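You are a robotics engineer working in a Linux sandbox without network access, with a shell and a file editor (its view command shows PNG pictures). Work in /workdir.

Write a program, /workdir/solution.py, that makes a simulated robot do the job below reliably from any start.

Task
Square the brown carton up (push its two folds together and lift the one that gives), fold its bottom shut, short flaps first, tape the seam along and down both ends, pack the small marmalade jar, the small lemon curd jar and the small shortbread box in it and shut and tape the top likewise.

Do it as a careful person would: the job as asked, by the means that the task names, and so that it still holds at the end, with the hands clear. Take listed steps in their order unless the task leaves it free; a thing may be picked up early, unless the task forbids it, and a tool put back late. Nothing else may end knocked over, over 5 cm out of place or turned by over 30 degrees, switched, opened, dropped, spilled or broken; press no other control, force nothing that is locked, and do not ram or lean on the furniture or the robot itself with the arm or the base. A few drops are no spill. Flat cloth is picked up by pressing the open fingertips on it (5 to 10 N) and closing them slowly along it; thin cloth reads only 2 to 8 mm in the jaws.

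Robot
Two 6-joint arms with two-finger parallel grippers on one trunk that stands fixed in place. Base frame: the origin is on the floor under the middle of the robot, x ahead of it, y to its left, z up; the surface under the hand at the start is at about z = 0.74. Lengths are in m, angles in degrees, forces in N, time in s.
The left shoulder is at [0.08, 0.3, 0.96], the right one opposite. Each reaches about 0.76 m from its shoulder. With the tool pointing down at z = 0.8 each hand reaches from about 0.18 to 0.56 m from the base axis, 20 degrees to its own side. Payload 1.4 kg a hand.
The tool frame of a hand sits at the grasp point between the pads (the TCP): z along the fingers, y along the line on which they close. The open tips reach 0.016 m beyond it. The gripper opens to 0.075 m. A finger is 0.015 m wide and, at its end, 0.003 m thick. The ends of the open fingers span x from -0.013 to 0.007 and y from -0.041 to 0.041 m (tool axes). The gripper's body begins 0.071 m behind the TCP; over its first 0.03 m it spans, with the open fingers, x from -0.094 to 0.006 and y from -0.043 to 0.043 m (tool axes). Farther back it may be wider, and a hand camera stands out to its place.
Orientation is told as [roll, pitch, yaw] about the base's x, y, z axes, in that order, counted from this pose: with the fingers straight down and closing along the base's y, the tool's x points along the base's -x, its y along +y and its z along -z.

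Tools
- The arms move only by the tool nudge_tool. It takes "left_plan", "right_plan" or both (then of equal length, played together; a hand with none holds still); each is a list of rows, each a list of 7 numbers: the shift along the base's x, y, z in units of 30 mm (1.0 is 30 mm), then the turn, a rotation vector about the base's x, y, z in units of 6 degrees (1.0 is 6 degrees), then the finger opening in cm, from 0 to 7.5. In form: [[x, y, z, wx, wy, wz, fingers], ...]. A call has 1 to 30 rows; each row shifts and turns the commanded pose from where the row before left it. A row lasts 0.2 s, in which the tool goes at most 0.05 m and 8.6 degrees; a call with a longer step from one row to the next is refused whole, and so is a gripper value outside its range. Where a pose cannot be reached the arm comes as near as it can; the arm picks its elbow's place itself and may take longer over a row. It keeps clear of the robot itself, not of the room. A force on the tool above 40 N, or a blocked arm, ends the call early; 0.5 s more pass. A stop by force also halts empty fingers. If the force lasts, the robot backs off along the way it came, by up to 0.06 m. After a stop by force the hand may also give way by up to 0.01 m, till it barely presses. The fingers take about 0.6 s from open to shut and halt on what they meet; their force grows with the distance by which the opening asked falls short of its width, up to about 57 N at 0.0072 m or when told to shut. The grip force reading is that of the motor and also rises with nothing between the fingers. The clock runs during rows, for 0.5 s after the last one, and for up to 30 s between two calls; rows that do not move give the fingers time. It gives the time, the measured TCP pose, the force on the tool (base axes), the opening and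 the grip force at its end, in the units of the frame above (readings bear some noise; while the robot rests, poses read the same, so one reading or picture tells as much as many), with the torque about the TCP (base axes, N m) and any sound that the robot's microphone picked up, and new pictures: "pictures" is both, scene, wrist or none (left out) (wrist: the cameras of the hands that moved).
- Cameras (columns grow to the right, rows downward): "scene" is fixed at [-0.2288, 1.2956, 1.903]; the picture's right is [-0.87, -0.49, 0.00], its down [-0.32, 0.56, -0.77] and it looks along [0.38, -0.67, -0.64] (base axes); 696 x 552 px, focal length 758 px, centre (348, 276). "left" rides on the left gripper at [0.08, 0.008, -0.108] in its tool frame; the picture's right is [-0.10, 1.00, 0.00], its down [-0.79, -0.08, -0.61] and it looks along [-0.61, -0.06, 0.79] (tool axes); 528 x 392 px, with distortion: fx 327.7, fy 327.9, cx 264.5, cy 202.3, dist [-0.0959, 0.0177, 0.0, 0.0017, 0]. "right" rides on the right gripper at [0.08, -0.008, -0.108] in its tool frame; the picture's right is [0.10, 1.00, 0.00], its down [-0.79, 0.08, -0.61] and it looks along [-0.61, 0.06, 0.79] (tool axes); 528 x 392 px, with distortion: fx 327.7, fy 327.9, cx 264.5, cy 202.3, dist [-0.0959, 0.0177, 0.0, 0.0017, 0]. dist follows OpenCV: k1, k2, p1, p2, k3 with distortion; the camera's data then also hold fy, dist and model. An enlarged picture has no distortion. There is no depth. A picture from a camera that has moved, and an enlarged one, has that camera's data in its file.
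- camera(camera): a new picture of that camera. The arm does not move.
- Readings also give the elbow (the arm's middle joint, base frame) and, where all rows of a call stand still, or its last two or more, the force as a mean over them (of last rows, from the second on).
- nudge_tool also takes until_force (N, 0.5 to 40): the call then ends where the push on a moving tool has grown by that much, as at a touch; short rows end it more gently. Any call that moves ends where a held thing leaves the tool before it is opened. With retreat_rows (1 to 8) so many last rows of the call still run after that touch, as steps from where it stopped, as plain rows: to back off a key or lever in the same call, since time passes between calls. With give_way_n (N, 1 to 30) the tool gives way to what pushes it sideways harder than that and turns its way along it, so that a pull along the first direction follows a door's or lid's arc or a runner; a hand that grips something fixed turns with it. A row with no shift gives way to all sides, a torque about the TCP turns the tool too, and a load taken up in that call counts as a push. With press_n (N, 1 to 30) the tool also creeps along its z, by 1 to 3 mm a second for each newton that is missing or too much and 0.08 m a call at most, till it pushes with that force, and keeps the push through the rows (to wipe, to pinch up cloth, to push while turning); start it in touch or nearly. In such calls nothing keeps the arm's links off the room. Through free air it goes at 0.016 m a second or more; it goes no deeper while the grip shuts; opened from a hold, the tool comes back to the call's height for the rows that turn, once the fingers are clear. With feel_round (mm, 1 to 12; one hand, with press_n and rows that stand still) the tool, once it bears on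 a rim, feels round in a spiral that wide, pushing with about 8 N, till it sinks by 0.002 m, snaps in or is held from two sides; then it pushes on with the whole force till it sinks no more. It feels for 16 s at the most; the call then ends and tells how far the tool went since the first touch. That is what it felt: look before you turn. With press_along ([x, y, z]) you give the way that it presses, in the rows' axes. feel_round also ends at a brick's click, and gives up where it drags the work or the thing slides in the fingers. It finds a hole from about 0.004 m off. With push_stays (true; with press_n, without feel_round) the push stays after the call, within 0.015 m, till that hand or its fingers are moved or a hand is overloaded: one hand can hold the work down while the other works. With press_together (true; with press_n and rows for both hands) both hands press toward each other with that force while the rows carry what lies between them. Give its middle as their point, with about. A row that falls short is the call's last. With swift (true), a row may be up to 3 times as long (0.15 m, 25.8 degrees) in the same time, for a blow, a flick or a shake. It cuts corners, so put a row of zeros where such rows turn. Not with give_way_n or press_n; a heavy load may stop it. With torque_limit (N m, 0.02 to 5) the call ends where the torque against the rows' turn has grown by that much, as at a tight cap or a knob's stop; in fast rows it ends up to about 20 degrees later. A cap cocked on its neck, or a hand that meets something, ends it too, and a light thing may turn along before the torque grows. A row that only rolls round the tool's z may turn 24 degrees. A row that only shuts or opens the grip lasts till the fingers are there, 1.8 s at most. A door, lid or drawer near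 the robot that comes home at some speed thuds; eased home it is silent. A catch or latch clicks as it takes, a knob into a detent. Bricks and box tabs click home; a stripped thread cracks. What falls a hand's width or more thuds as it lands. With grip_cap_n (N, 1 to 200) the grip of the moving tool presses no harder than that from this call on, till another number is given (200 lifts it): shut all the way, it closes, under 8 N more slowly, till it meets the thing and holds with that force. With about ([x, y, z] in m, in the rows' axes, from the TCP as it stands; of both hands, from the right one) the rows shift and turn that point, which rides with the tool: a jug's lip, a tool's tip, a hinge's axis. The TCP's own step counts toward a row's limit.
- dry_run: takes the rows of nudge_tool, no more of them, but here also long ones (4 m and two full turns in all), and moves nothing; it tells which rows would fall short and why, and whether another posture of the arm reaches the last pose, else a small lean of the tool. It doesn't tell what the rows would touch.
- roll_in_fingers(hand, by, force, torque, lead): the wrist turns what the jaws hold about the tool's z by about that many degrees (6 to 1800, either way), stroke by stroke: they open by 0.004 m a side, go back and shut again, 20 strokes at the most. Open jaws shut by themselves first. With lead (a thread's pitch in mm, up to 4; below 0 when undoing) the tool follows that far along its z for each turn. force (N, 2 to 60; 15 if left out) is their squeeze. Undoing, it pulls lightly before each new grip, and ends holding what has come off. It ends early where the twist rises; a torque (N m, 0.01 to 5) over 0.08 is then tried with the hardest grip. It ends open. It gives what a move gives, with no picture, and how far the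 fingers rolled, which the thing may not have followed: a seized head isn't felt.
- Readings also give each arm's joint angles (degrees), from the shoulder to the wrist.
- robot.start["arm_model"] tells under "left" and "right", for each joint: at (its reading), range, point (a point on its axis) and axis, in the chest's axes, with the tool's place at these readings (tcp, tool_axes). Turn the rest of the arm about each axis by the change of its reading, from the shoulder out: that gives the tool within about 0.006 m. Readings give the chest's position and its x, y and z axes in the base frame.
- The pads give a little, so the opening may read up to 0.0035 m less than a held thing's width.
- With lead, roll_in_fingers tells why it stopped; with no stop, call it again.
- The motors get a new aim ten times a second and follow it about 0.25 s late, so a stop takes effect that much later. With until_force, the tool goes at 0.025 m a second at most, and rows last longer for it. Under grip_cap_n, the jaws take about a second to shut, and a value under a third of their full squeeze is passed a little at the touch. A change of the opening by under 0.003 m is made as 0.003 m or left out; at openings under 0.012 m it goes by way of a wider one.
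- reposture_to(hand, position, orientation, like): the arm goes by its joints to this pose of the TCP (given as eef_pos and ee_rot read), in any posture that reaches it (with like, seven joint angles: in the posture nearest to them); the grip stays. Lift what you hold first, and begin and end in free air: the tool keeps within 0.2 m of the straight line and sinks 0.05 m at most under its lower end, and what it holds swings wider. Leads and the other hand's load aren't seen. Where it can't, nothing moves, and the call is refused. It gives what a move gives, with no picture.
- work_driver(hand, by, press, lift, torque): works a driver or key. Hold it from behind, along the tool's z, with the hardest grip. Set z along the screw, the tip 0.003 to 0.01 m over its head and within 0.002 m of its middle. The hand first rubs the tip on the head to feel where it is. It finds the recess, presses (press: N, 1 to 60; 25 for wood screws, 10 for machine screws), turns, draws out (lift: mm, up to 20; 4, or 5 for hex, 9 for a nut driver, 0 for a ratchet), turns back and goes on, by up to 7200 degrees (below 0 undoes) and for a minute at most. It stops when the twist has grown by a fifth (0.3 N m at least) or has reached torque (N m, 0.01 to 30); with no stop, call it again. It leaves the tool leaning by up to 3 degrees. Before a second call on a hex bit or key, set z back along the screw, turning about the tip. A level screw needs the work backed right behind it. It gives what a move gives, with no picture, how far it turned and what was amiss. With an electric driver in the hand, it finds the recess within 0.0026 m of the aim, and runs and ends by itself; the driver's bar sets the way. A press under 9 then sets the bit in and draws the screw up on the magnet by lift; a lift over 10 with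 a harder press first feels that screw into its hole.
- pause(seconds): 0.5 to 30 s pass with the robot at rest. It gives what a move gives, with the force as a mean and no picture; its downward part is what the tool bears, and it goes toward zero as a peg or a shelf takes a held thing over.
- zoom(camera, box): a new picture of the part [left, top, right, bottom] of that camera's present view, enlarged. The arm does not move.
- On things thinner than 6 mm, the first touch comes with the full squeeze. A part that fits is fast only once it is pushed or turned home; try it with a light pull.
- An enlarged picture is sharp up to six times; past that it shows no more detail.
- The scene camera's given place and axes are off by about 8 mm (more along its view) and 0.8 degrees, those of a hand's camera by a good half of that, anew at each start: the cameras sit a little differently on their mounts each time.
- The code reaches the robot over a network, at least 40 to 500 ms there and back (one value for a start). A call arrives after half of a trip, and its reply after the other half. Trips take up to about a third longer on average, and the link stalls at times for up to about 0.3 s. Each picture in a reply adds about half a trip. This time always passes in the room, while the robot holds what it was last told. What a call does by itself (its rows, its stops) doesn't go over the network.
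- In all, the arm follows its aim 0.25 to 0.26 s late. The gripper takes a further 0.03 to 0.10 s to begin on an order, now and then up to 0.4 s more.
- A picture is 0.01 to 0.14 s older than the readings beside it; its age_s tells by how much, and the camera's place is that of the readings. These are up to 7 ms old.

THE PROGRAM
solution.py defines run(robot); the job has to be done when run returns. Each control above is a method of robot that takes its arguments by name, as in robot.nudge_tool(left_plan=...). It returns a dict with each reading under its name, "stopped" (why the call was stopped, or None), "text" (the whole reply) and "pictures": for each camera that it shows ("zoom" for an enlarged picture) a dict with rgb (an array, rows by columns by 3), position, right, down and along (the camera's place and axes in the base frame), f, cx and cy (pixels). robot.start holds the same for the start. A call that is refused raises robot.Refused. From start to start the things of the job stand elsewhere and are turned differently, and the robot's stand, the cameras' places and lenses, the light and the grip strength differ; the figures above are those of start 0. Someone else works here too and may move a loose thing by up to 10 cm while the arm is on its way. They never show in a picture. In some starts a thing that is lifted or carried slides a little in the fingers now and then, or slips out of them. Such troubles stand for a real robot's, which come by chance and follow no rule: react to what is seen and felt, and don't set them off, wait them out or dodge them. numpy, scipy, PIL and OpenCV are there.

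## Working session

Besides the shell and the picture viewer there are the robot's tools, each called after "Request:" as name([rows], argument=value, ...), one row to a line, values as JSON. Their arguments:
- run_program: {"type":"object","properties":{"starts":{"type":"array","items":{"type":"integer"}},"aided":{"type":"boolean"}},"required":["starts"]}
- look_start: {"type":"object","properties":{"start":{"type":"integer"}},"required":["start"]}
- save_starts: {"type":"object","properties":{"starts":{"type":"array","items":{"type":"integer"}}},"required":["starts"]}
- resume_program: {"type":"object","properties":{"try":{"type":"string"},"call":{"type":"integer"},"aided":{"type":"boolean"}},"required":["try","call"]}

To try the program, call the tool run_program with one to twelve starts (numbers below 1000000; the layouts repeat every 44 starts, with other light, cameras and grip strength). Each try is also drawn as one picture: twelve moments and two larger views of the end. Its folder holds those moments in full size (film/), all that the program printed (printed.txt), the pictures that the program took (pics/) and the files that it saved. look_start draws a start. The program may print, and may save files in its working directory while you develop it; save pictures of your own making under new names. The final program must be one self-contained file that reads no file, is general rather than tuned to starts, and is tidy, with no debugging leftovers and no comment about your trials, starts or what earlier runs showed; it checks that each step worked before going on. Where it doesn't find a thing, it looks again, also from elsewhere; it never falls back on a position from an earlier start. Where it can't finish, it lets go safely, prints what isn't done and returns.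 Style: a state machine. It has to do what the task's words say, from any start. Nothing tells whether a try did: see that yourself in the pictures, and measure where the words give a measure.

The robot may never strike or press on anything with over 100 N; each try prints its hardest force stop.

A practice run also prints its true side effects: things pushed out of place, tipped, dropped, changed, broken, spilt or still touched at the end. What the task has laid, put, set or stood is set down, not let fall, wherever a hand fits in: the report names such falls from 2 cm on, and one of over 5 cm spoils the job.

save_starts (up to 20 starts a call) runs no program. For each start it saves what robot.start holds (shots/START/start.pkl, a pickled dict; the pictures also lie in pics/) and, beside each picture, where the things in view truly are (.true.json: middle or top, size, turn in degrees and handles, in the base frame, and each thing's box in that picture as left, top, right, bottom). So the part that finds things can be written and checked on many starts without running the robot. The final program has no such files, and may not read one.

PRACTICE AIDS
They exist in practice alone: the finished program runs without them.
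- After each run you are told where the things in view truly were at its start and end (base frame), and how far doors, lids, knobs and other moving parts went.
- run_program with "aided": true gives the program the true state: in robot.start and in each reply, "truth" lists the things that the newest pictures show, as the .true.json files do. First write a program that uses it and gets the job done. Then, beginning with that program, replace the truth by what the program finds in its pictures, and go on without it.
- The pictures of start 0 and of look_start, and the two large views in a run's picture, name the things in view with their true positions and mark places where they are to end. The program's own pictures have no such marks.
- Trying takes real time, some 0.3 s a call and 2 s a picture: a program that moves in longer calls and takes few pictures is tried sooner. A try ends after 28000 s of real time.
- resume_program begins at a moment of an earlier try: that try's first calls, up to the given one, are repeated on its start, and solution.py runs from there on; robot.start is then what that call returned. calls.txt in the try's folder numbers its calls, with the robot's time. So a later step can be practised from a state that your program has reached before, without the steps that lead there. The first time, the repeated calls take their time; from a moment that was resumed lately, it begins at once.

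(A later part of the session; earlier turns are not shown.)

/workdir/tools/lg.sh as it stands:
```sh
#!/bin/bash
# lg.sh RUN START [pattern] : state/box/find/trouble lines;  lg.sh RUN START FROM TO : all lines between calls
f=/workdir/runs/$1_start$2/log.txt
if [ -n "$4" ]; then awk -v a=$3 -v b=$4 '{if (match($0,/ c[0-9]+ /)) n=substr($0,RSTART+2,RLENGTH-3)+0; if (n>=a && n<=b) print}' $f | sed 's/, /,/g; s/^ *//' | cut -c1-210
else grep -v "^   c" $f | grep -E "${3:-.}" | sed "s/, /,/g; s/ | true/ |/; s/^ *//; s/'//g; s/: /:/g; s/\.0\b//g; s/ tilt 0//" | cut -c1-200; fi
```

```bash
cd /workdir; wc -l fin/*; tools/lg.sh 074 4 | cut -c1-200 | tail -90
```

```text
   265 fin/a_geometry.py
   292 fin/b_motion.py
   158 fin/c_views.py
   136 fin/d_things.py
    99 fin/dev.py
   167 fin/e_box.py
   224 fin/f_bench.py
   616 fin/g_job.py
  1957 total
FIND c318 tape gun [384,-406] -> [389,-408] 69 share 0.85 | [398,-399,769] 69 0
BARE 3 0.04 [np.float64(0.04)]
BOX c325 exp[389,-52][291,3,82,91,83,171] est[389,-52][292,4,85,92,83,170]  sc[0.85] 2s | M[392,-52,856] yaw 112 tilt 90 wall 91.3 {l:91.1,r:90,f:90.3,b:90.3}
== c328 t649 real1159 tape
== c348 t699 real1243 inspect_seam
BARE 4 0.04 [np.float64(0.048),np.float64(0.056)]
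BOX c351 exp[389,-52][292,4,85,92,83,170] est[389,-51][291,2,86,90,83,171]  sc[0.87] 8s | M[392,-52,856] yaw 112 tilt 90 wall 91.3 {l:91.1,r:90,f:90.3,b:90.3}
== c351 t704 real1250 steer
BARE 4 0.032 [np.float64(0.04),np.float64(0.04)]
BOX c359 exp[380,0][268,2,86,90,83,171] est[383,1][275,-3,85,87,80,172]  sc[0.9] 6s | M[388,-3,856] yaw 93 tilt 90 wall 91.3 {l:91.1,r:90,f:90.3,b:90.3}
== c359 t718 real1267 roll_over
BOX c368 exp[398,-1][275,0,0,0,0,0] est[398,-1][279,2,0,7,2,1] lying sc[0.93] 6s | M[450,2,814] yaw 99 wall 91.3 {l:0,r:0,f:0.7,b:-0.3}
== c368 t735 real1291 stand_up
BOX c382 exp[370,0][-85,2,0,7,2,1] est[375,8][-85,6,4,0,4,2]  sc[0.91] 5s | M[380,6,787] yaw 95 tilt 90 wall 91.3 {l:-0,r:0,f:0.7,b:0.3}
== c382 t762 real1331 pack
FIND c384 shortbread box [480,-460] -> [479,-461] 89 share 0.74 | [494,-464,760] 90 0
BOX c390 exp[375,8][-85,6,4,0,4,2] est[379,4][-85,4,3,0,1,2]  sc[0.96] 1s | M[380,6,787] yaw 95 tilt 90 wall 91.3 {l:-0,r:0,f:0.7,b:0.3}
BOX c402 exp[379,4][-85,4,3,0,1,2] est[396,4][-85,3,0,0,2,3]  sc[0.85] 5s | M[399,2,787] yaw 96 tilt 90 wall 91.3 {l:-0,r:0,f:0.7,b:0.3}
== c402 t799 real1375 pack
FIND c404 lemon curd jar [444,415] -> [431,409] 0 share 0.29 | [446,413,771] 69 0
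BOX c410 exp[396,4][-85,3,0,0,2,3] est[395,7][-85,0,0,2,2,2]  sc[0.92] 1s | M[399,2,787] yaw 96 tilt 90 wall 91.3 {l:-0,r:0,f:0.7,b:0.3}
BOX c420 exp[395,7][-85,0,0,2,2,2] est[396,4][-83,0,1,1,3,3]  sc[0.83] 4s | M[399,2,787] yaw 96 tilt 90 wall 91.3 {l:-0,r:-1.4,f:0.7,b:0.3}
== c420 t831 real1408 pack
FIND c422 marmalade jar [589,253] -> [586,254] 0 share 0.7 | [590,251,771] 116 0
== c431 t853 real1430 pack
FIND c433 marmalade jar [500,260] -> [499,257] 180 share 0.6 | [504,256,771] -124 0
BOX c439 exp[396,4][-83,0,1,1,3,3] est[393,7][-86,0,0,2,3,2]  sc[0.87] 1s | M[399,2,787] yaw 96 tilt 90 wall 91.3 {l:-0,r:-1.4,f:0.7,b:0.3}
BOX c450 exp[393,7][-86,0,0,2,3,2] est[396,8][-84,1,0,0,3,3]  sc[0.83] 5s | M[399,2,787] yaw 96 tilt 90 wall 91.3 {l:-0,r:-1.5,f:0.7,b:0.3}
== c450 t881 real1464 fold_left
BOX c456 exp[370,0][-85,1,0,0,3,0] est[390,-5][-83,3,0,3,1,8]  sc[0.83] 2s | M[390,-2,787] yaw 97 tilt 90 wall 91.3 {l:-0,r:-1.5,f:0.7,b:5.2}
BOX c467 exp[390,-8][-83,0,53,3,1,8] est[378,-5][-84,2,3,2,3,4]  sc[0.83] 10s | M[382,-10,787] yaw 96 tilt 90 wall 91.2 {l:-0,r:1.4,f:0.7,b:0.9}
!! TROUBLE fold_left the left flap has not folded [fold_left:1571]
== c469 t918 real1523 take_stock
BOX c472 exp[378,-5][-84,2,3,2,3,4] est[379,-6][-84,1,1,0,1,3]  sc[0.83] 5s | M[382,-10,787] yaw 96 tilt 90 wall 91.2 {l:-0,r:1.4,f:0.7,b:0.9}
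== c472 t921 real1529 fold_left
BOX c480 exp[370,0][-85,1,1,0,1,0] est[383,-13][-83,2,3,2,2,5]  sc[0.83] 2s | M[384,-8,787] yaw 96 tilt 90 wall 91.2 {l:-0,r:1.4,f:0.6,b:3.3}
BOX c491 exp[383,-16][-83,0,53,2,2,5] est[375,-8][-84,1,4,2,2,4]  sc[0.83] 9s | M[378,-12,787] yaw 96 tilt 90 wall 91.2 {l:-0,r:1.3,f:0.6,b:1.1}
!! TROUBLE fold_left the left flap has not folded [fold_left:1571]
== c493 t959 real1589 take_stock
BOX c496 exp[375,-8][-84,1,4,2,2,4] est[377,-9][-84,2,1,1,2,3]  sc[0.83] 5s | M[378,-12,787] yaw 96 tilt 90 wall 91.2 {l:-0,r:1.3,f:0.6,b:1.1}
== c496 t962 real1595 fold_left
BOX c504 exp[370,0][-85,2,1,1,2,0] est[380,-10][-84,2,3,2,2,5]  sc[0.82] 2s | M[380,-6,787] yaw 96 tilt 90 wall 91.2 {l:-0,r:1.3,f:0.6,b:2.5}
BOX c514 exp[380,-11][-84,0,53,2,2,5] est[377,-4][-85,5,49,1,2,2]  sc[0.85] 7s | M[380,-6,787] yaw 96 tilt 90 wall 91.1 {l:-0,r:50.1,f:0.6,b:1.1}
== c514 t992 real1647 crease_left
BOX c522 exp[377,-4][-85,5,90,1,2,2] est[377,-6][-85,2,88,0,2,3]  sc[0.82] 6s | M[380,-8,787] yaw 96 tilt 90 wall 91.1 {l:-0,r:93.1,f:0.6,b:1.1}
== c522 t1008 real1673 fold_right
BOX c529 exp[377,-9][-85,2,88,0,2,0] est[376,-5][-85,0,92,0,3,2]  sc[0.86] 2s | M[380,-8,787] yaw 96 tilt 90 wall 91.1 {l:-0,r:93,f:0.6,b:1.5}
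BOX c538 exp[385,-50][-70,0,92,88,3,40] est[371,-41][-74,0,102,91,4,44]  sc[0.97] 8s | M[378,-44,787] yaw 108 tilt 90 wall 91.1 {l:87.3,r:93,f:0.6,b:44.3}
== c538 t1036 real1734 fold_long
BOX c554 exp[371,-41][-74,0,102,91,90,90] est[374,-43][-74,0,109,89,90,89]  sc[0.98] 6s | M[381,-44,787] yaw 108 tilt 90 wall 91.1 {l:90,r:93,f:90.3,b:90.3}
== c554 t1065 real1796 take_gun
FIND c556 tape gun [389,-408] -> [396,-406] 67 share 0.81 | [404,-401,769] 68 0
== c563 t1085 real1840 tape
== c580 t1132 real1938 take_stock
BARE 1 0.184 [np.float64(0.184),np.float64(0.184)]
BOX c583 exp[374,-43][106,0,89,109,89,90] est[376,-40][108,1,90,137,88,88]  sc[0.94] 9s | M[381,-44,787] yaw 108 tilt 90 wall 91.1 {l:89.7,r:92.9,f:90,b:90}
== c583 t1137 real1947 steer
BARE 1 0.184 [np.float64(0.184),np.float64(0.184)]
BOX c591 exp[370,0][182,1,90,137,88,88] est[367,8][171,1,83,140,87,86]  sc[0.9] 6s | M[376,2,787] yaw 172 tilt 90 wall 91.2 {l:89.7,r:92.8,f:89.9,b:89.9}
== c591 t1151 real1971 steer
BARE 1 0.176 [np.float64(0.176),np.float64(0.176)]
BOX c599 exp[370,0][272,1,83,140,87,86] est[404,-2][246,-1,85,140,90,88]  sc[0.86] 7s | M[412,-6,787] yaw -113 tilt 90 wall 91.1 {l:89.7,r:92.4,f:89.8,b:89.9}
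== c599 t1167 real1997 steer
BARE 1 0.176 [np.float64(0.176),np.float64(0.184)]
BOX c607 exp[370,0][272,-1,85,140,90,88] est[372,4][262,0,83,145,89,87]  sc[0.9] 6s | M[380,0,787] yaw -97 tilt 90 wall 91.1 {l:89.7,r:92.3,f:89.8,b:89.8}
== c607 t1180 real2018 steer
BARE 1 0.168 [np.float64(0.168),np.float64(0.184)]
BOX c615 exp[385,-50][290,0,83,145,89,87] est[382,-42][291,2,85,173,89,90]  sc[0.89] 7s | M[386,-46,787] yaw -69 tilt 90 wall 91.1 {l:89.6,r:92.3,f:89.7,b:89.8}
== c615 t1194 real2041 take_gun
FIND c617 tape gun [396,-406] -> [396,-403] 67 share 0.82 | [404,-397,769] 67 0
BARE 1 0.176 [np.float64(0.176)]
BOX c624 exp[382,-42][291,2,85,173,89,90] est[383,-46][291,6,81,181,88,131]  sc[0.85] 2s | M[386,-46,787] yaw -69 tilt 90 wall 91.1 {l:89.6,f:89.7,b:89.8}
== c627 t1220 real2082 tape
== c644 t1266 real2171 inspect_seam
BARE 2 0.168 [np.float64(0.168),np.float64(0.184)]
BOX c647 exp[383,-46][291,6,81,181,88,131] est[381,-41][291,4,85,179,85,134]  sc[0.88] 7s | M[386,-46,787] yaw -69 tilt 90 wall 91.1 {l:90,r:92.3,f:90.3,b:89.9}
!! TROUBLE inspect_seam a part of the seam is bare [inspect_seam:1714]
== c649 t1278 real2184 take_stock
BARE 2 0.176 [np.float64(0.176),np.float64(0.184)]
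BOX c652 exp[381,-41][291,4,85,179,85,134] est[381,-44][291,4,86,179,85,134]  sc[0.87] 6s | M[386,-46,787] yaw -69 tilt 90 wall 91.1 {l:90,r:92.3,f:90.3,b:89.9}
== c652 t1281 real2190 take_gun
FIND c654 tape gun [396,-403] -> [398,-406] 66 share 0.83 | [406,-399,769] 67 0
BARE 2 0.176 [np.float64(0.176)]
BOX c661 exp[381,-44][291,4,86,179,85,134] est[384,-48][291,4,85,174,92,130]  sc[0.83] 1s | M[386,-46,787] yaw -69 tilt 90 wall 91.1 {l:90,f:90.3,b:89.9}
== c664 t1307 real2225 tape
== c681 t1353 real2318 inspect_seam
BARE 3 0.168 [np.float64(0.168),np.float64(0.184)]
BOX c684 exp[384,-48][291,4,85,174,92,130] est[380,-39][291,2,88,179,85,134]  sc[0.88] 12s | M[387,-46,787] yaw -69 tilt 90 wall 91.1 {l:90,r:92.3,f:90.3,b:89.8}
!! TROUBLE inspect_seam a part of the seam is bare [inspect_seam:1714]
== end 2329
```

```bash
cd /workdir; cat fin/g_job.py
```

```text
# ---------------------------------------------------------------- the job

REST = {h: pose(vec(0.27, 0.40 * SIDE[h], 0.97), leaning(heading(20 * SIDE[h]), 0)) for h in HANDS}
FOLDING_TURN, TAPING_TURN = -85.0, -70.0
TRIES_PER_STATE, MOST_STRIPS, MOST_STEPS = 5, 4, 130


class Job(Bench):
    """A state machine. Each state does one step and checks it; `next_state` picks the following one from what is then known."""

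    def __init__(self, robot):
        super().__init__(robot)
        self.setbacks = collections.Counter()
        self.spot = self.gun_home = self.pinch_frame = None
        self.unsure, self.slipped = False, []

    def run(self):
        for _ in range(MOST_STEPS):
            state = self.next_state()
            if state is None:
                break
            try:
                state()
                self.setbacks[state.__name__] = 0
            except (Trouble, self.robot.Refused) as trouble:
                print(f"{state.__name__}: {trouble}")
                self.setbacks[state.__name__] += 1
                self.let_go(["right"] if state == self.take_gun else HANDS)
                if self.setbacks[state.__name__] >= TRIES_PER_STATE:
                    break
        self.let_go()
        print("Not done: " + "; ".join(self.undone()) if self.undone() else "Done.")

    def next_state(self):
        box = self.box
        if self.spot is None:
            return self.survey
        if self.slipped:
            return self.find_slipped
        if self.unsure:
            return self.take_stock
        if box is None:
            if any(map(self.in_the_way, self.items)) or not self.gun_is_ready():
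                return self.make_room
            return self.square_up if self.near(self.flat_place(), self.squaring_place(), 0.025, 7) else self.drag_flat
        if box.lying:
            return self.stand_up
        if box.depth == LOW and len(self.packed) < len(self.items):
            return self.pack if self.near(box.place, self.folding_place(), 0.04, 15) else self.bring_back
        if box.sealed:
            if box.depth == LOW:
                return None if self.gun_is_home() else self.return_gun
            return self.roll_over if self.near(box.place, self.steering_goal(), 0.025, 11) else self.steer
        if all(box.taped.values()):
            return self.inspect_seam
        if self.holding["right"] is self.gun:
            return self.tape
        if self.holding["left"] == "seam":
            return self.take_gun
        if min(box.flaps["front"], box.flaps["back"]) > 75:
            return self.take_gun if self.near(box.place, self.steering_goal(), 0.025, 10) else self.steer
        if box.flaps["left"] < 35:
            return self.fold_left
        if box.flaps["left"] < 75 and max(box.flaps["front"], box.flaps["back"]) < 20:
            return self.crease_left
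        return self.fold_long if self.holding["left"] == "flap" else self.fold_right

    def undone(self):
        box = self.box
        bottom, taped = box is not None and box.depth == LOW, box is not None and box.sealed
        steps = [("square the carton up", box is not None), ("shut and tape the bottom", bottom or taped)]
        steps += [(f"pack the {thing.name}", thing in self.packed) for thing in self.items]
        steps += [("shut and tape the top", bottom and taped), ("put the tape gun back", self.gun_is_home())]
        return [step for step, done in steps if not done]

    # Where the work is done. All of it moves nearer where the leaflet stands close.

    def near(self, place, goal, distance, angle):
        return norm(place[:2] - goal[:2]) < distance and abs(wrap(place[2] - goal[2])) < angle

    def flat_place(self):
        return vec(*self.flat.pose[:2, 3], azimuth(self.flat.pose[:3, 0]))

    def squaring_place(self):
        return vec(min(0.415, self.spot - 0.135), 0.0, -90)

    def folding_place(self):
        return vec(min(0.37, self.spot - 0.11), 0.0, FOLDING_TURN)

    def taping_place(self):
        return vec(min(0.385, self.spot - 0.125), -0.05, TAPING_TURN)

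    def steering_goal(self):
        return vec(min(0.38, self.spot - 0.135), 0.0, -92) if self.box.sealed else self.taping_place()

    def work_zone(self):
        """The part of the table that the carton and the hands need."""
        x = self.folding_place()[0]
        blocks = [block(on_table(x, 0), (-0.3, -0.26, -0.1), (0.18, 0.31, 0.3))]
        if self.box is None:
            now, goal = self.flat_place(), self.squaring_place()
            for share in np.linspace(0, 1, 9):
                blocks.append(block(on_table(*(now + share * wrap(goal - now))), (-0.2, -0.14, -0.1), (0.2, 0.14, 0.3)))
        return blocks

    def in_the_way(self, thing):
        return (distance_to(self.work_zone(), apply(thing.pose, thing.balls[:, :3])) - thing.balls[:, 3]).min() < 0

    def gun_is_home(self):
        return self.gun_home is None or (apart(self.gun.pose, self.gun_home)[0] < 0.035 and apart(self.gun.pose, self.gun_home)[1] < 20)

    # Getting ready

    def survey(self):
        """Look the table over, calibrate the arms by the pictures, and find everything."""
        views = self.survey_views(vec(0.01, -0.01, 0.012) * self.setbacks["survey"])
        calibrate(self.arms, views)
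        for arm in self.arms.values():
            arm.goal = arm.place(self.last)
            arm.q = arm.joints(arm.goal)
        self.find_table(views)
        for thing in (self.flat, self.leaflet, self.gun, *self.items):
            if not self.search(thing, views):
                raise Trouble(f"the {thing.name} is not seen")
        self.orient_flat(views)
        self.travel(**REST)
        self.spot = self.free_reach()

    def free_reach(self):
        """How far ahead the middle of the table is free."""
        foot = apply(self.leaflet.pose, [(0, y, 0) for y in np.linspace(-0.21, 0.21, 22)])
        return (foot[:, 0] + 1.5 * np.maximum(np.abs(foot[:, 1] + 0.02) - 0.12, 0)).min()

    def plan_item(self, thing, blocks, must_be_handy=False):
        """Move an item well clear of the blocks and the other things, if possible to where it can be taken with the fingers upright."""
        def cost(T):
            reach = norm((T[:3, 3] - shoulder(thing.hand)) * LEVEL)
            return apart(T, thing.pose)[0] + 5 * max(0, reach - 0.45) + 0.05 * (T[:3, 0] @ outward(thing.hand, T[:3, 3]))

        def places():
            return self.free_places(thing, blocks + grown(self.obstacles(thing)[:-2], 0.025), range(0, 360, 30), cost)

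        grips, rolls = [item_grip(thing, pitch) for pitch in range(-20, 51, 10)], (0, 12, -12, 24, -24) if thing.period > 90 else (0,)
        return self.plan_shift(thing, grips, places, self.packing_grip(thing) if must_be_handy else None, rolls)

    def plan_gun(self, grips, next_grip, blocks):
        """Move the gun clear of the blocks to where it can be taken with the next grip, and as near as can be to the hand's own side."""
        def cost(T):
            return apart(T, on_table(0.36, -0.42))[0] + abs(T[1, 0]) / 20 + (0.1 * abs(T[:3, 0] @ outward("right", T[:3, 3])) if regrip else 0)

        def places():
            return self.free_places(self.gun, blocks + grown(self.obstacles(self.gun)[:-2], 0.015), range(0, 360, 10), cost)

        regrip = next_grip is not grips[0]
        return self.plan_shift(self.gun, grips, places, next_grip)

    def gun_is_ready(self):
        return self.gun_home is not None and not self.in_the_way(self.gun) and self.takes(self.gun, [TAPING_GRIP])

    def make_room(self):
        """Move one thing out of the work's way. The gun changes its grip as it goes: for that it has to lie sideways to the arm."""
        def plans():
            if not self.gun_is_ready():
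                yield self.plan_gun([TAPING_GRIP], TAPING_GRIP, zone)
                yield self.plan_gun(CARRYING_GRIPS, TAPING_GRIP, zone)
                yield not self.takes(self.gun, [TAPING_GRIP]) and self.plan_gun(CARRYING_GRIPS, TAPING_GRIP, [])
            for thing in sorted(filter(self.in_the_way, self.items), key=lambda t: t.pose[0, 3]):
                yield self.plan_item(thing, zone)
            for blocks in (zone, []):
                yield self.plan_item(self.items[0], blocks + grown(self.items[0].blocks() + self.gun.blocks(), 0.04))

        zone = self.work_zone()
        self.shift(plans())

    def lift(self, thing, *way):
        super().lift(thing, *way)
        if thing is self.gun and self.gun_home is None:
            self.gun_home = thing.pose

    def drag_flat(self):
        """Slide the flat carton, under a fingertip of each hand, toward where it can be squared up."""
        self.see_flat()
        now, goal, blocks = self.flat_place(), self.squaring_place(), self.obstacles(self.flat)
        if any(map(self.in_the_way, self.items)):
            return
        turn = wrap(goal[2] - now[2])
        if abs(turn) > 50:
            goal, turn = vec(min(0.37, self.spot - 0.225), 0, 0), math.copysign(min(60, abs(turn) - 20), turn)
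        shares = np.linspace(0, 1, 3 + int(abs(turn) / 12))
        paths = {}
        for hand in HANDS:
            s = SIDE[hand]
            tips = [vec(*(now + t * (goal - now))[:2], TABLE + 0.011) + s * 0.092 * heading(90 + (t - 0.5) * turn) for t in shares]
            options = [[tip(p, leaning(heading(-s * bearing), slant)) for p in tips] for bearing in (50, 70, 90, 110) for slant in (25, 35)]
            paths[hand] = max(options, key=lambda path: min(min(self.room(hand, T, blocks, 0), joint_margin(hand, T) / 400) for T in path))

        def sliding(path):
            return [(B, 2.4 * unit(B[:3, 3] - A[:3, 3] + 1e-6) - EZ * 8) for A, B in zip(path, path[1:])] + [(path[-1], -EZ * 8)]

        self.travel(grip=0, **{h: shifted(p[0], EZ * 0.03) for h, p in paths.items()})
        self.move(step=0.012, **{h: [p[0], (p[0], -EZ * 8)] for h, p in paths.items()})
        self.move(step=0.012, **{h: sliding(p) for h, p in paths.items()})
        self.move(**{h: [p[-1], shifted(p[-1], EZ * 0.04)] for h, p in paths.items()})
        self.flat.pose = on_table(*goal[:2], now[2] + turn)
        self.see_flat()

    # Squaring up

    def square_up(self):
        """Stop the left fold with one hand, push the right fold at it with the other, and lift the right fold as it gives."""
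        self.see_flat()
        if not self.near(self.flat_place(), self.squaring_place(), 0.035, 9):
            return
        frame = self.flat.pose

        def move(step=0.012, **paths):
            self.move(step=step, **{h: placed(frame, p) for h, p in paths.items()})

        def tip_at(hand):
            return tip_of(inv(frame) @ self.at(hand))

        stop, pusher = tip(vec(-0.182, 0, 0), aim(lean(EX, 48), -EY)), tip(vec(0.19, 0, 0), aim(lean(-EX, 35), -EY))
        self.travel(grip=0, settle=0.003, left=frame @ shifted(stop, EZ * 0.025), right=frame @ shifted(pusher, EZ * 0.025))
        move(0.008, left=shifted(stop, -EZ * 0.008), right=shifted(pusher, -EZ * 0.008))
        stop, pusher = shifted(stop, EZ * tip_at("left")[2]), shifted(pusher, EZ * (tip_at("right")[2] + 0.005))
        move(left=(stop, -EZ * 8), right=pusher)
        move(0.006, right=shifted(pusher, -EX * 0.036))
        pusher = shifted(pusher, EX * (tip_at("right")[0] - 0.184) - EZ * 0.002)
        self.move(grip=0.8, rest=3, right=frame @ pusher)
        move(right=(pusher, -EZ * 4))
        move(left=(stop, EX * 3 - EZ * 8), right=(shifted(pusher, -EX * 0.004), -EX * 9 - EZ * 2))
        pusher = shifted(pusher, EX * (tip_at("right")[0] - tip_of(pusher)[0] + 0.002))

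        def raised(angle, along=0.0, down=0.0):
            fold = 0.14 * vec(cos(angle), 0, sin(angle))
            return shifted(pusher, fold - vec(0.14, 0, 0.005)), -unit(fold + 0.2 * EX) * along - EZ * down

        move(left=(stop, EX * 21 - EZ * 8), right=(pusher, -EX * 25 - EZ * 2))
        move(0.006, right=raised(12, 25))
        move(0.008, left=[(stop, EX * push - EZ * 8) for push in (10, 6)], right=[raised(20, 14), raised(30, 9)])
        move(left=(stop, EX * 3 - EZ * 8), right=[raised(40, 7), *(raised(angle, 6) for angle in (50, 60, 70, 80)), raised(88, down=6)])
        move(0.03, left=[shifted(stop, vec(-0.02, 0, 0.02)), shifted(stop, vec(-0.1, 0, 0.13))])
        move(right=[raised(angle, down=6) for angle in (98, 105, 113, 120, 128, 135)])
        move(right=[raised(125, down=3), raised(115, down=2), raised(105), shifted(raised(95)[0], EZ * 0.005), shifted(raised(80)[0], EZ * 0.05)])
        self.box = Box((*apply(frame, (-0.057, -0.0455, 0))[:2], self.flat_place()[2]), TALL, True, 10)
        self.take_stock()

    def stand_up(self):
        """Take the lying carton by its upper flap and stand it on the table, that end up."""
        box = self.box
        along, slant, tilts = ((0.045, 42, ((28, 0.02, 22), (26, 0, 20), (17, 0, 13), (8, 0, 6), (0, 0, 0))) if box.depth == TALL else
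                               (0.03, 25, ((52, 0.012, 42), (40, 0.008, 30), (36, 0, 27), (24, 0, 18), (12, 0, 9), (0, 0, 0))))
        frame = box.back_frame()
        T = frame @ shifted(pinching(along, 0.045, slant, -22), -0.003 * EY)
        self.travel(grip=6, settle=0.003, right=shifted(T, frame[:3, :3] @ vec(0.01, -0.005, 0.048)))
        self.move(step=0.015, right=T)
        self.pinch("right")
        box.lying, box.place = False, self.folding_place()
        goal = box.frame()
        edge = apply(goal, (0, -SHORT, -box.depth))
        path = [shifted(turned(goal, edge, goal[:3, 0], tilt), EZ * height) @ pinching(along, 0.045, slant, own - tilt) for tilt, height, own in tilts]
        lifted = [shifted(T, EZ * 0.03)] + [pose(T[:3, 3] + EZ * 0.1, frame[:3, :3] @ pinching(along, 0, slant, -48)[:3, :3])] * (box.depth == TALL)
        self.move(step=0.02, right=lifted + path[:-4])
        self.move(step=0.012, right=path[-4:])
        self.settle(["right"], 0.003, 1)
        if box.depth == TALL:
            self.plant()
        else:
            self.move(right=(self.goal("right"), -EZ * 4))
            self.unpinch("right")
        self.see_box()

    # Folding the flaps

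    def pinch(self, hand):
        if not 0.001 < self.fingers(hand, 0) < 0.006:
            self.fingers(hand, 5)
            raise Trouble(f"the {hand} hand has not got the flap")
        self.holding[hand] = "flap"

    def unpinch(self, hand, opening=6):
        self.move(loose=True, **{hand: self.goal(hand)})
        self.fingers(hand, opening)
        self.holding[hand] = None

    def plant(self):
        """Press the held carton down and draw it a little nearer, so that its front wall bears on the table too."""
        T, across = self.goal("right"), self.box.frame()[:3, 1]
        self.move(step=0.003, right=[(T, -EZ * 7), (shifted(T, -across * 0.006), -across * 2 - EZ * 7)])

    def hold_back_flap(self):
        """Pinch the back flap with the right hand and draw the carton to where its flaps are folded."""
        box, hold = self.box, pinching(0.045, 0.045, 42, 0)
< truncated lines 296-348 >
...ox.back_frame(), box.flaps["back"] if box.flaps["back"] > 12 else 0.0

        def held(angle, down=5.0):
            return pinching(-0.085, 0.05, 74, angle), -EZ * down

        T = frame @ held(first)[0]
        self.travel(grip=5, settle=0.003, left=shifted(T, -0.06 * T[:3, 2]))
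        self.move(step=0.02, left=T)
        self.pinch("left")
        if box.flaps["right"] < 75 or first < 25:
            box.place = self.folding_place() if not self.near(box.place, self.folding_place(), 0.02, 8) else vec(*frame[:2, 3], box.place[2])
            frame = box.frame()
            self.move(step=0.012, deg=3, left=placed(frame, [held(0, 2), held(0, 4)]))
            box.flaps["back"] = 0.0
            self.see_box()
            seen, first = box.frame(), max(0.0, box.flaps["right"] - 10)
            self.travel(grip=0, settle=0.003, right=seen @ on_short_flap("right", first, gap=0.02)[0])
            self.move(step=0.015, right=placed(seen, [on_short_flap("right", a, min(a / 15, 2 + a / 35)) for a in np.linspace(first, 100, 8)]))
            self.move(step=0.012, left=placed(frame, [held(angle) for angle in (15, 30, 44)]))
            self.move(right=[shifted(self.goal("right"), seen[:3, :3] @ way) for way in (vec(0, -0.015, 0.03), vec(0.01, -0.015, 0.085), vec(0.07, -0.08, 0.09))])
        box.place, box.flaps["back"], box.flaps["right"] = self.taping_place(), 40.0, 88.0
        self.pinch_frame = box.frame()
        self.move(step=0.01, deg=3, left=placed(self.pinch_frame, [held(44, 2.5), held(44)]))
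        self.see_box()
        if box.flaps["right"] < 60 or box.flaps["back"] < 20:
            raise Trouble("the right flap is not held down")

    def fold_long(self):
        """Fold the front flap down with the right hand, then the back flap with the left, which ends up holding both."""
        box, frame = self.box, self.box.frame()
        first = max(0.0, box.flaps["front"] - 8)
        self.travel(grip=0, settle=0.003, right=frame @ on_front_flap(first, gap=0.02)[0])
        pushes = placed(frame, [on_front_flap(a, np.interp(a, (0, 15, 30, 75, 90), (0, 3, 5, 8, 11))) for a in np.linspace(first, 90, 7)])
        hold, across = self.goal("left"), frame[:3, 1]

        def braced(T, push):
            force = -0.8 * across * (push @ across)
            return hold, np.r_[force - EZ * 7, np.cross((tip_of(T) - tip_of(hold)) * LEVEL, force)]

        self.move(step=0.012, left=[braced(*push) for push in pushes], right=pushes)
        if abs(self.miss("right")[2]) > 0.014:
            raise Trouble("the front flap does not go down")
        eased_off = self.pinch_frame @ pinching(-0.085, 0.05, 74, 25)
        self.move(step=0.012, left=(eased_off, -EZ))
        self.unpinch("left", 3)
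        self.move(left=shifted(eased_off, -0.055 * eased_off[:3, 2]))
        box.flaps.update(front=90.0, back=25.0)
        self.travel(grip=4.6, left=frame @ shifted(across_seam(22, gap=0.015), EZ * 0.02))
        self.move(left=frame @ across_seam(22, gap=0.01))
        self.settle(["left"], 0.003, 1)
        front = self.goal("right")
        left = [(across_seam(angle, -10), pushing("back", angle) * force) for angle, force in ((22, 0), (32, 2), (45, 5), (60, 7), (75, 9))]
        left += [(across_seam(90, -8), vec(0, -2, -11)), (across_seam(90), -EZ * 16)]
        right = [(front, across * force - EZ * 10) for force in (0, 0, 2, 3, 2)] + [(front, -EZ * 8)]
        self.move(step=0.012, left=placed(frame, left), right=right)
        if abs(self.miss("left")[2]) > 0.014:
            raise Trouble("the back flap does not go down")
        self.move(right=[front, shifted(front, EZ * 0.03), shifted(front, frame[:3, :3] @ vec(0.07, -0.03, 0.05))])
        self.move(deg=3, left=(frame @ across_seam(90, slant=35), -EZ * 15))
        box.flaps["back"], self.holding["left"] = 90.0, "seam"
        self.see_box()
        if min(box.flaps["front"], box.flaps["back"]) < 70:
            raise Trouble("the long flaps are not both down")

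    # Taping

    def take_gun(self):
        """Pick the gun up and bring its roller near the carton's right end."""
        box, gun = self.box, self.gun
        if not self.takes(gun, [TAPING_GRIP]):
            return self.make_room()
        self.lift(gun, *self.takes(gun, [TAPING_GRIP])[0])
        self.move(right=eased("right", shifted(self.goal("right"), EZ * 0.08)))
        if not self.holding["left"]:
            self.see_box()
            T = box.frame() @ tip(vec(-0.075, 0, 0.004), leaning(EX, 30))
            self.travel(grip=4.6, left=shifted(T, EZ * 0.025))
            self.move(step=0.01, left=[(T, -EZ * 2), (T, -EZ * 14)])
            self.holding["left"] = "seam"
        self.travel(right=box.frame() @ taping(-0.17, -0.03, 5)[0])
        self.check_held(gun)

    def tape(self):
        """Lay a strip up the right end and along the seam while the left hand holds the carton, and cut it beyond the left end."""
        box, gun = self.box, self.gun
        frame, hold, press = box.frame(), self.goal("left"), 10 if box.strips < 2 else 12

        def roll(stations, braces=(), step=0.006, rest=0):
            holder = {"left": [(hold, frame[:3, 0] * force - EZ * 14) for force in braces]} if braces else {}
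            self.move(step=step, rest=rest, right=placed(frame, stations), **holder)
            return apply(inv(frame) @ self.at("right") @ inv(TAPING_GRIP), ROLLER) * vec(-1, 1, 1) - EZ * 0.002

        roll([taping(-0.14, -0.052, 5)], step=0.015)
        self.settle(["right"])
        self.heard = ""
        wall = roll([taping(-0.116, -0.052, 5), taping(-0.112, -0.052, 5, 7)], (0, 3.5), rest=1)[0]
        if not -0.135 < wall < -0.09:
            raise Trouble("the roller does not meet the carton's end")
        roll([taping(wall - 0.003, -0.01, 8, 7), taping(wall - 0.003, 0.012, 12, 4), taping(wall + 0.012, 0.028, 15, 1), taping(wall + 0.03, 0.028, 20)], (3.5, 2, 0))
        end_taped = "rip" in self.heard
        top = min(roll([taping(wall + 0.03, 0.012, 22), taping(wall + 0.03, 0.012, 22, 1, 6)])[2], 0.03)
        if min(top, roll([taping(wall + 0.035, top, 23, 1, press), taping(wall + 0.055, top, 30, 1, press)])[2]) < -0.01:
            raise Trouble("the roller is not on the carton's top")
        self.move(step=0.04, deg=8, left=[hold, *(shifted(hold, frame[:3, :3] @ way) for way in (vec(-0.03, 0, 0.02), vec(-0.16, 0, 0.06)))])
        self.holding["left"] = None
        self.travel(left=REST["left"])
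        roll([taping(wall + 0.11, top, 40, 0, press), taping(wall + 0.215, top, 45, 0, press), taping(wall + 0.235, top, 45), taping(wall + 0.255, top - 0.03, 45)], step=0.008)
        for slant in (25, 10, -5, -20):
            if "snap" not in self.heard:
                roll([taping(wall + 0.255, top - 0.03, slant)], step=0.03)
        box.taped["right"], box.strips = end_taped, box.strips + 1
        if end_taped and not box.taped["left"]:
            box.swap_ends()
        self.unsure = not all(box.taped.values())
        roll([taping(0.165, 0, 15), taping(0.16, 0.07, 15), taping(-0.1, 0.09, 15)], step=0.04)
        self.set_down(gun, gun.pose)
        if not end_taped:
            raise Trouble("the tape has not taken on the carton's end")

    def inspect_seam(self):
        """See that the strips cover the whole seam. If they do not, another one is laid."""
        box = self.box
        if box.bare_length(self.see_box()) > 0.02 and box.strips < MOST_STRIPS:
            box.taped["right"] = False
            raise Trouble("a part of the seam is bare")
        box.sealed = True

    def steer(self):
        """Turn and shift the shut carton by two opposite corners, as far toward its goal as one stroke goes."""
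        box, goal = self.box, self.steering_goal()
        if box.sealed and abs(wrap(goal[2] - box.place[2])) > 90:
            box.swap_ends()
        turn = (goal[2] - box.place[2] + 120) % 360 - 120
        way, options = math.copysign(1, turn), []
        for diagonal, bearing in ((-9.6, box.place[2] + 45), (9.6, box.place[2] - 45)):
            bearing = 90 + wrap(bearing - 90, 180)
            stroke = way * np.clip(47 - way * (bearing - 90), 0, abs(turn))
            options.append((abs(stroke) - 100 * (abs(bearing - 90) > 55) - abs(bearing - 90) / 99, diagonal, bearing, stroke))
        _, diagonal, bearing, stroke = max(options)
        tall = box.depth == TALL
        end = vec(*(goal[:2] if stroke == turn else (min(0.345 if tall else 0.37, self.spot - 0.145), 0)), box.place[2] + stroke)

        def stations(hand, share, gap, height=-0.038, force=0.0):
            at = bearing + share * stroke
            foot = vec(*(box.place + share * (end - box.place))[:2], TABLE)
            return shifted(round_corner(hand, at, diagonal, box.depth + height, gap), foot), -SIDE[hand] * force * heading(at + diagonal)

        force, shares = 2.5 if tall else 4.0, np.linspace(0, 1, 3 + int(abs(stroke) / 12))
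        self.travel(grip=6, **{h: stations(h, 0, 0.02, 0.02)[0] for h in HANDS})
        self.move(**{h: stations(h, 0, 0.016) for h in HANDS})
        self.move(step=0.01, rest=1, loose=True, **{h: [stations(h, 0, 0), stations(h, 0, 0, force=force)] for h in HANDS})
        self.move(step=0.02, deg=7, loose=True, **{h: [stations(h, share, 0, force=force) for share in shares[1:]] for h in HANDS})
        self.move(step=0.02, loose=True, **{h: [stations(h, 1, 0.003), stations(h, 1, 0.016), stations(h, 1, 0.02, 0.02)] for h in HANDS})
        box.place = end
        self.see_box()

    def roll_over(self):
        """Clamp the carton between both hands and roll it away onto its back wall."""
        box = self.box
        end = vec(min(0.41, self.spot - 0.105), 0, box.place[2])

        def stations(hand, angle, gap=0.0, back=0.0, force=0.0):
            foot = on_table(*(box.place + (end - box.place) * angle / 90))
            return placed(foot, (on_end_corner(hand, angle, gap, back), SIDE[hand] * EX * force))

        self.travel(grip=6, settle=0.004, **{h: stations(h, 0, 0.016, 0.008)[0] for h in HANDS})
        self.move(step=0.01, rest=1, loose=True, **{h: [stations(h, 0), stations(h, 0, force=8)] for h in HANDS})
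        self.move(step=0.015, deg=5, loose=True, **{h: [stations(h, angle, force=8) for angle in (10, 22, 35, 45, 60, 75, 90)] for h in HANDS})
        self.move(step=0.02, deg=8, loose=True, **{h: [stations(h, 90, *off) for off in ((0.002, 0), (0.012, 0.012), (0.025, 0.05))] for h in HANDS})
        taped, self.box = box, Box((*apply(on_table(*end), -0.0125 * EY)[:2], end[2]), LOW, True)
        views = self.see_box()
        if taped.match(views)[0] > agreement(views, self.box.shape(self.box.numbers()))[0]:
            self.box = taped
            raise Trouble("the carton has not rolled over")

    # Packing

    def packing_grip(self, thing):
        return item_grip(thing, 0 if thing.period > 90 else 10)

    def pack(self):
        """Put the next item in, first fetching it nearer if it cannot be taken with the fingers upright."""
        box, thing = self.box, next(t for t in self.items if t not in self.packed)
        hand, grip = thing.hand, self.packing_grip(thing)
        ways = self.takes(thing, [grip])
        if not ways:
            return self.shift([self.plan_item(thing, [], True)])
        self.lift(thing, *ways[0])
        self.see_box()
        places = placed(on_table(*box.place), packing_way(thing, len(self.packed) - 1))
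        path = [eased(hand, T @ grip) for T in places]
        self.travel(settle=0.003, **{hand: path[0]})
        self.check_held(thing)
        self.move(step=0.015, **{hand: path[1:-1]})
        self.check_held(thing)
        self.move(step=0.008, loose=True, **{hand: path[-1]})
        if self.miss(hand)[2] > 0.015:
            self.move(step=0.015, **{hand: path[-2::-1]})
            raise Trouble(f"the {thing.name} does not reach the carton's bottom")
        self.release(thing, 6.1)
        self.packed.append(thing)
        above = eased(hand, shifted(path[0], box.frame()[:3, 1] * 0.04 * (hand == "left")))
        self.move(step=0.025, loose=True, **{hand: [shifted(path[-1], places[-1][:3, 2] * 0.04), path[1], path[0], (above, 0 * EZ, 7.5)]})
        self.see_box()

    # Ending

    def return_gun(self):
        """Put the gun back where it lay, changing the grip on the way, and see that it is there."""
        homes = [shifted(self.gun_home, vec(x, y, 0)) for y in (0, -0.012, 0.012, -0.024) for x in (0, -0.015, 0.015)]
        self.shift([self.plan_shift(self.gun, CARRYING_GRIPS, homes.copy) or self.plan_gun([TAPING_GRIP], CARRYING_GRIPS[0], [])])
        self.find(self.gun, self.look(self.gun.pose[:3, 3], ["right"], (65, 55)), ["right"])

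    def take_stock(self):
        """See afresh how the carton lies."""
        self.unsure = False
        if self.box is not None and self.box.lying and self.box.depth == TALL:
            views = self.look(self.box.middle(), HANDS)
            T, share = self.flat.refine(views, self.flat.pose)
            if share > 0.6 and agreement(views, [(apply(T, self.flat.parts[0][0]), "card")])[0] > self.box.match(views)[0]:
                self.flat.pose, self.box = T, None
                raise Trouble("the carton is still flat")
        if self.box is not None:
            self.see_box()

    def find_slipped(self):
        """Find what has slipped from the fingers. What left them over the open carton and is nowhere on the table lies in the carton."""
        thing = self.slipped[0]
        try:
            self.find(thing, self.look(thing.pose[:3, 3], [thing.hand], (50,)), [thing.hand])
        except Trouble:
            if thing is self.gun or self.box is None or norm(thing.pose[:2, 3] - self.box.place[:2]) > 0.12:
                raise
            self.packed.append(thing)
        self.slipped.remove(thing)

    def let_go(self, hands=HANDS):
        """Set down what the hands carry, open them and take them clear."""
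        self.unsure = self.box is not None
        for hand in hands[::-1]:
            for action in (self.put_by, self.put_by, self.withdraw, self.rise, self.withdraw):
                try:
                    action(hand)
                except (Trouble, self.robot.Refused):
                    continue
                if action == self.withdraw:
                    break

    def put_by(self, hand):
        thing = self.holding[hand]
        if isinstance(thing, Thing):
            if self.still_held(thing):
                self.rise(hand)
                return self.set_down(thing, thing.pose)
            thing.pose = on_table(*(self.at(hand) @ inv(self.grip_on))[:2, 3], azimuth(thing.pose[:3, 0]))
            self.slipped.append(thing)
            self.arms[hand].carry()
        if thing:
            self.unpinch(hand)

    def rise(self, hand):
        self.move(loose=True, **{hand: eased(hand, shifted(self.goal(hand), EZ * 0.07))})

    def withdraw(self, hand):
        self.travel(**{hand: REST[hand]})


def run(robot):
    Job(robot).run()
```

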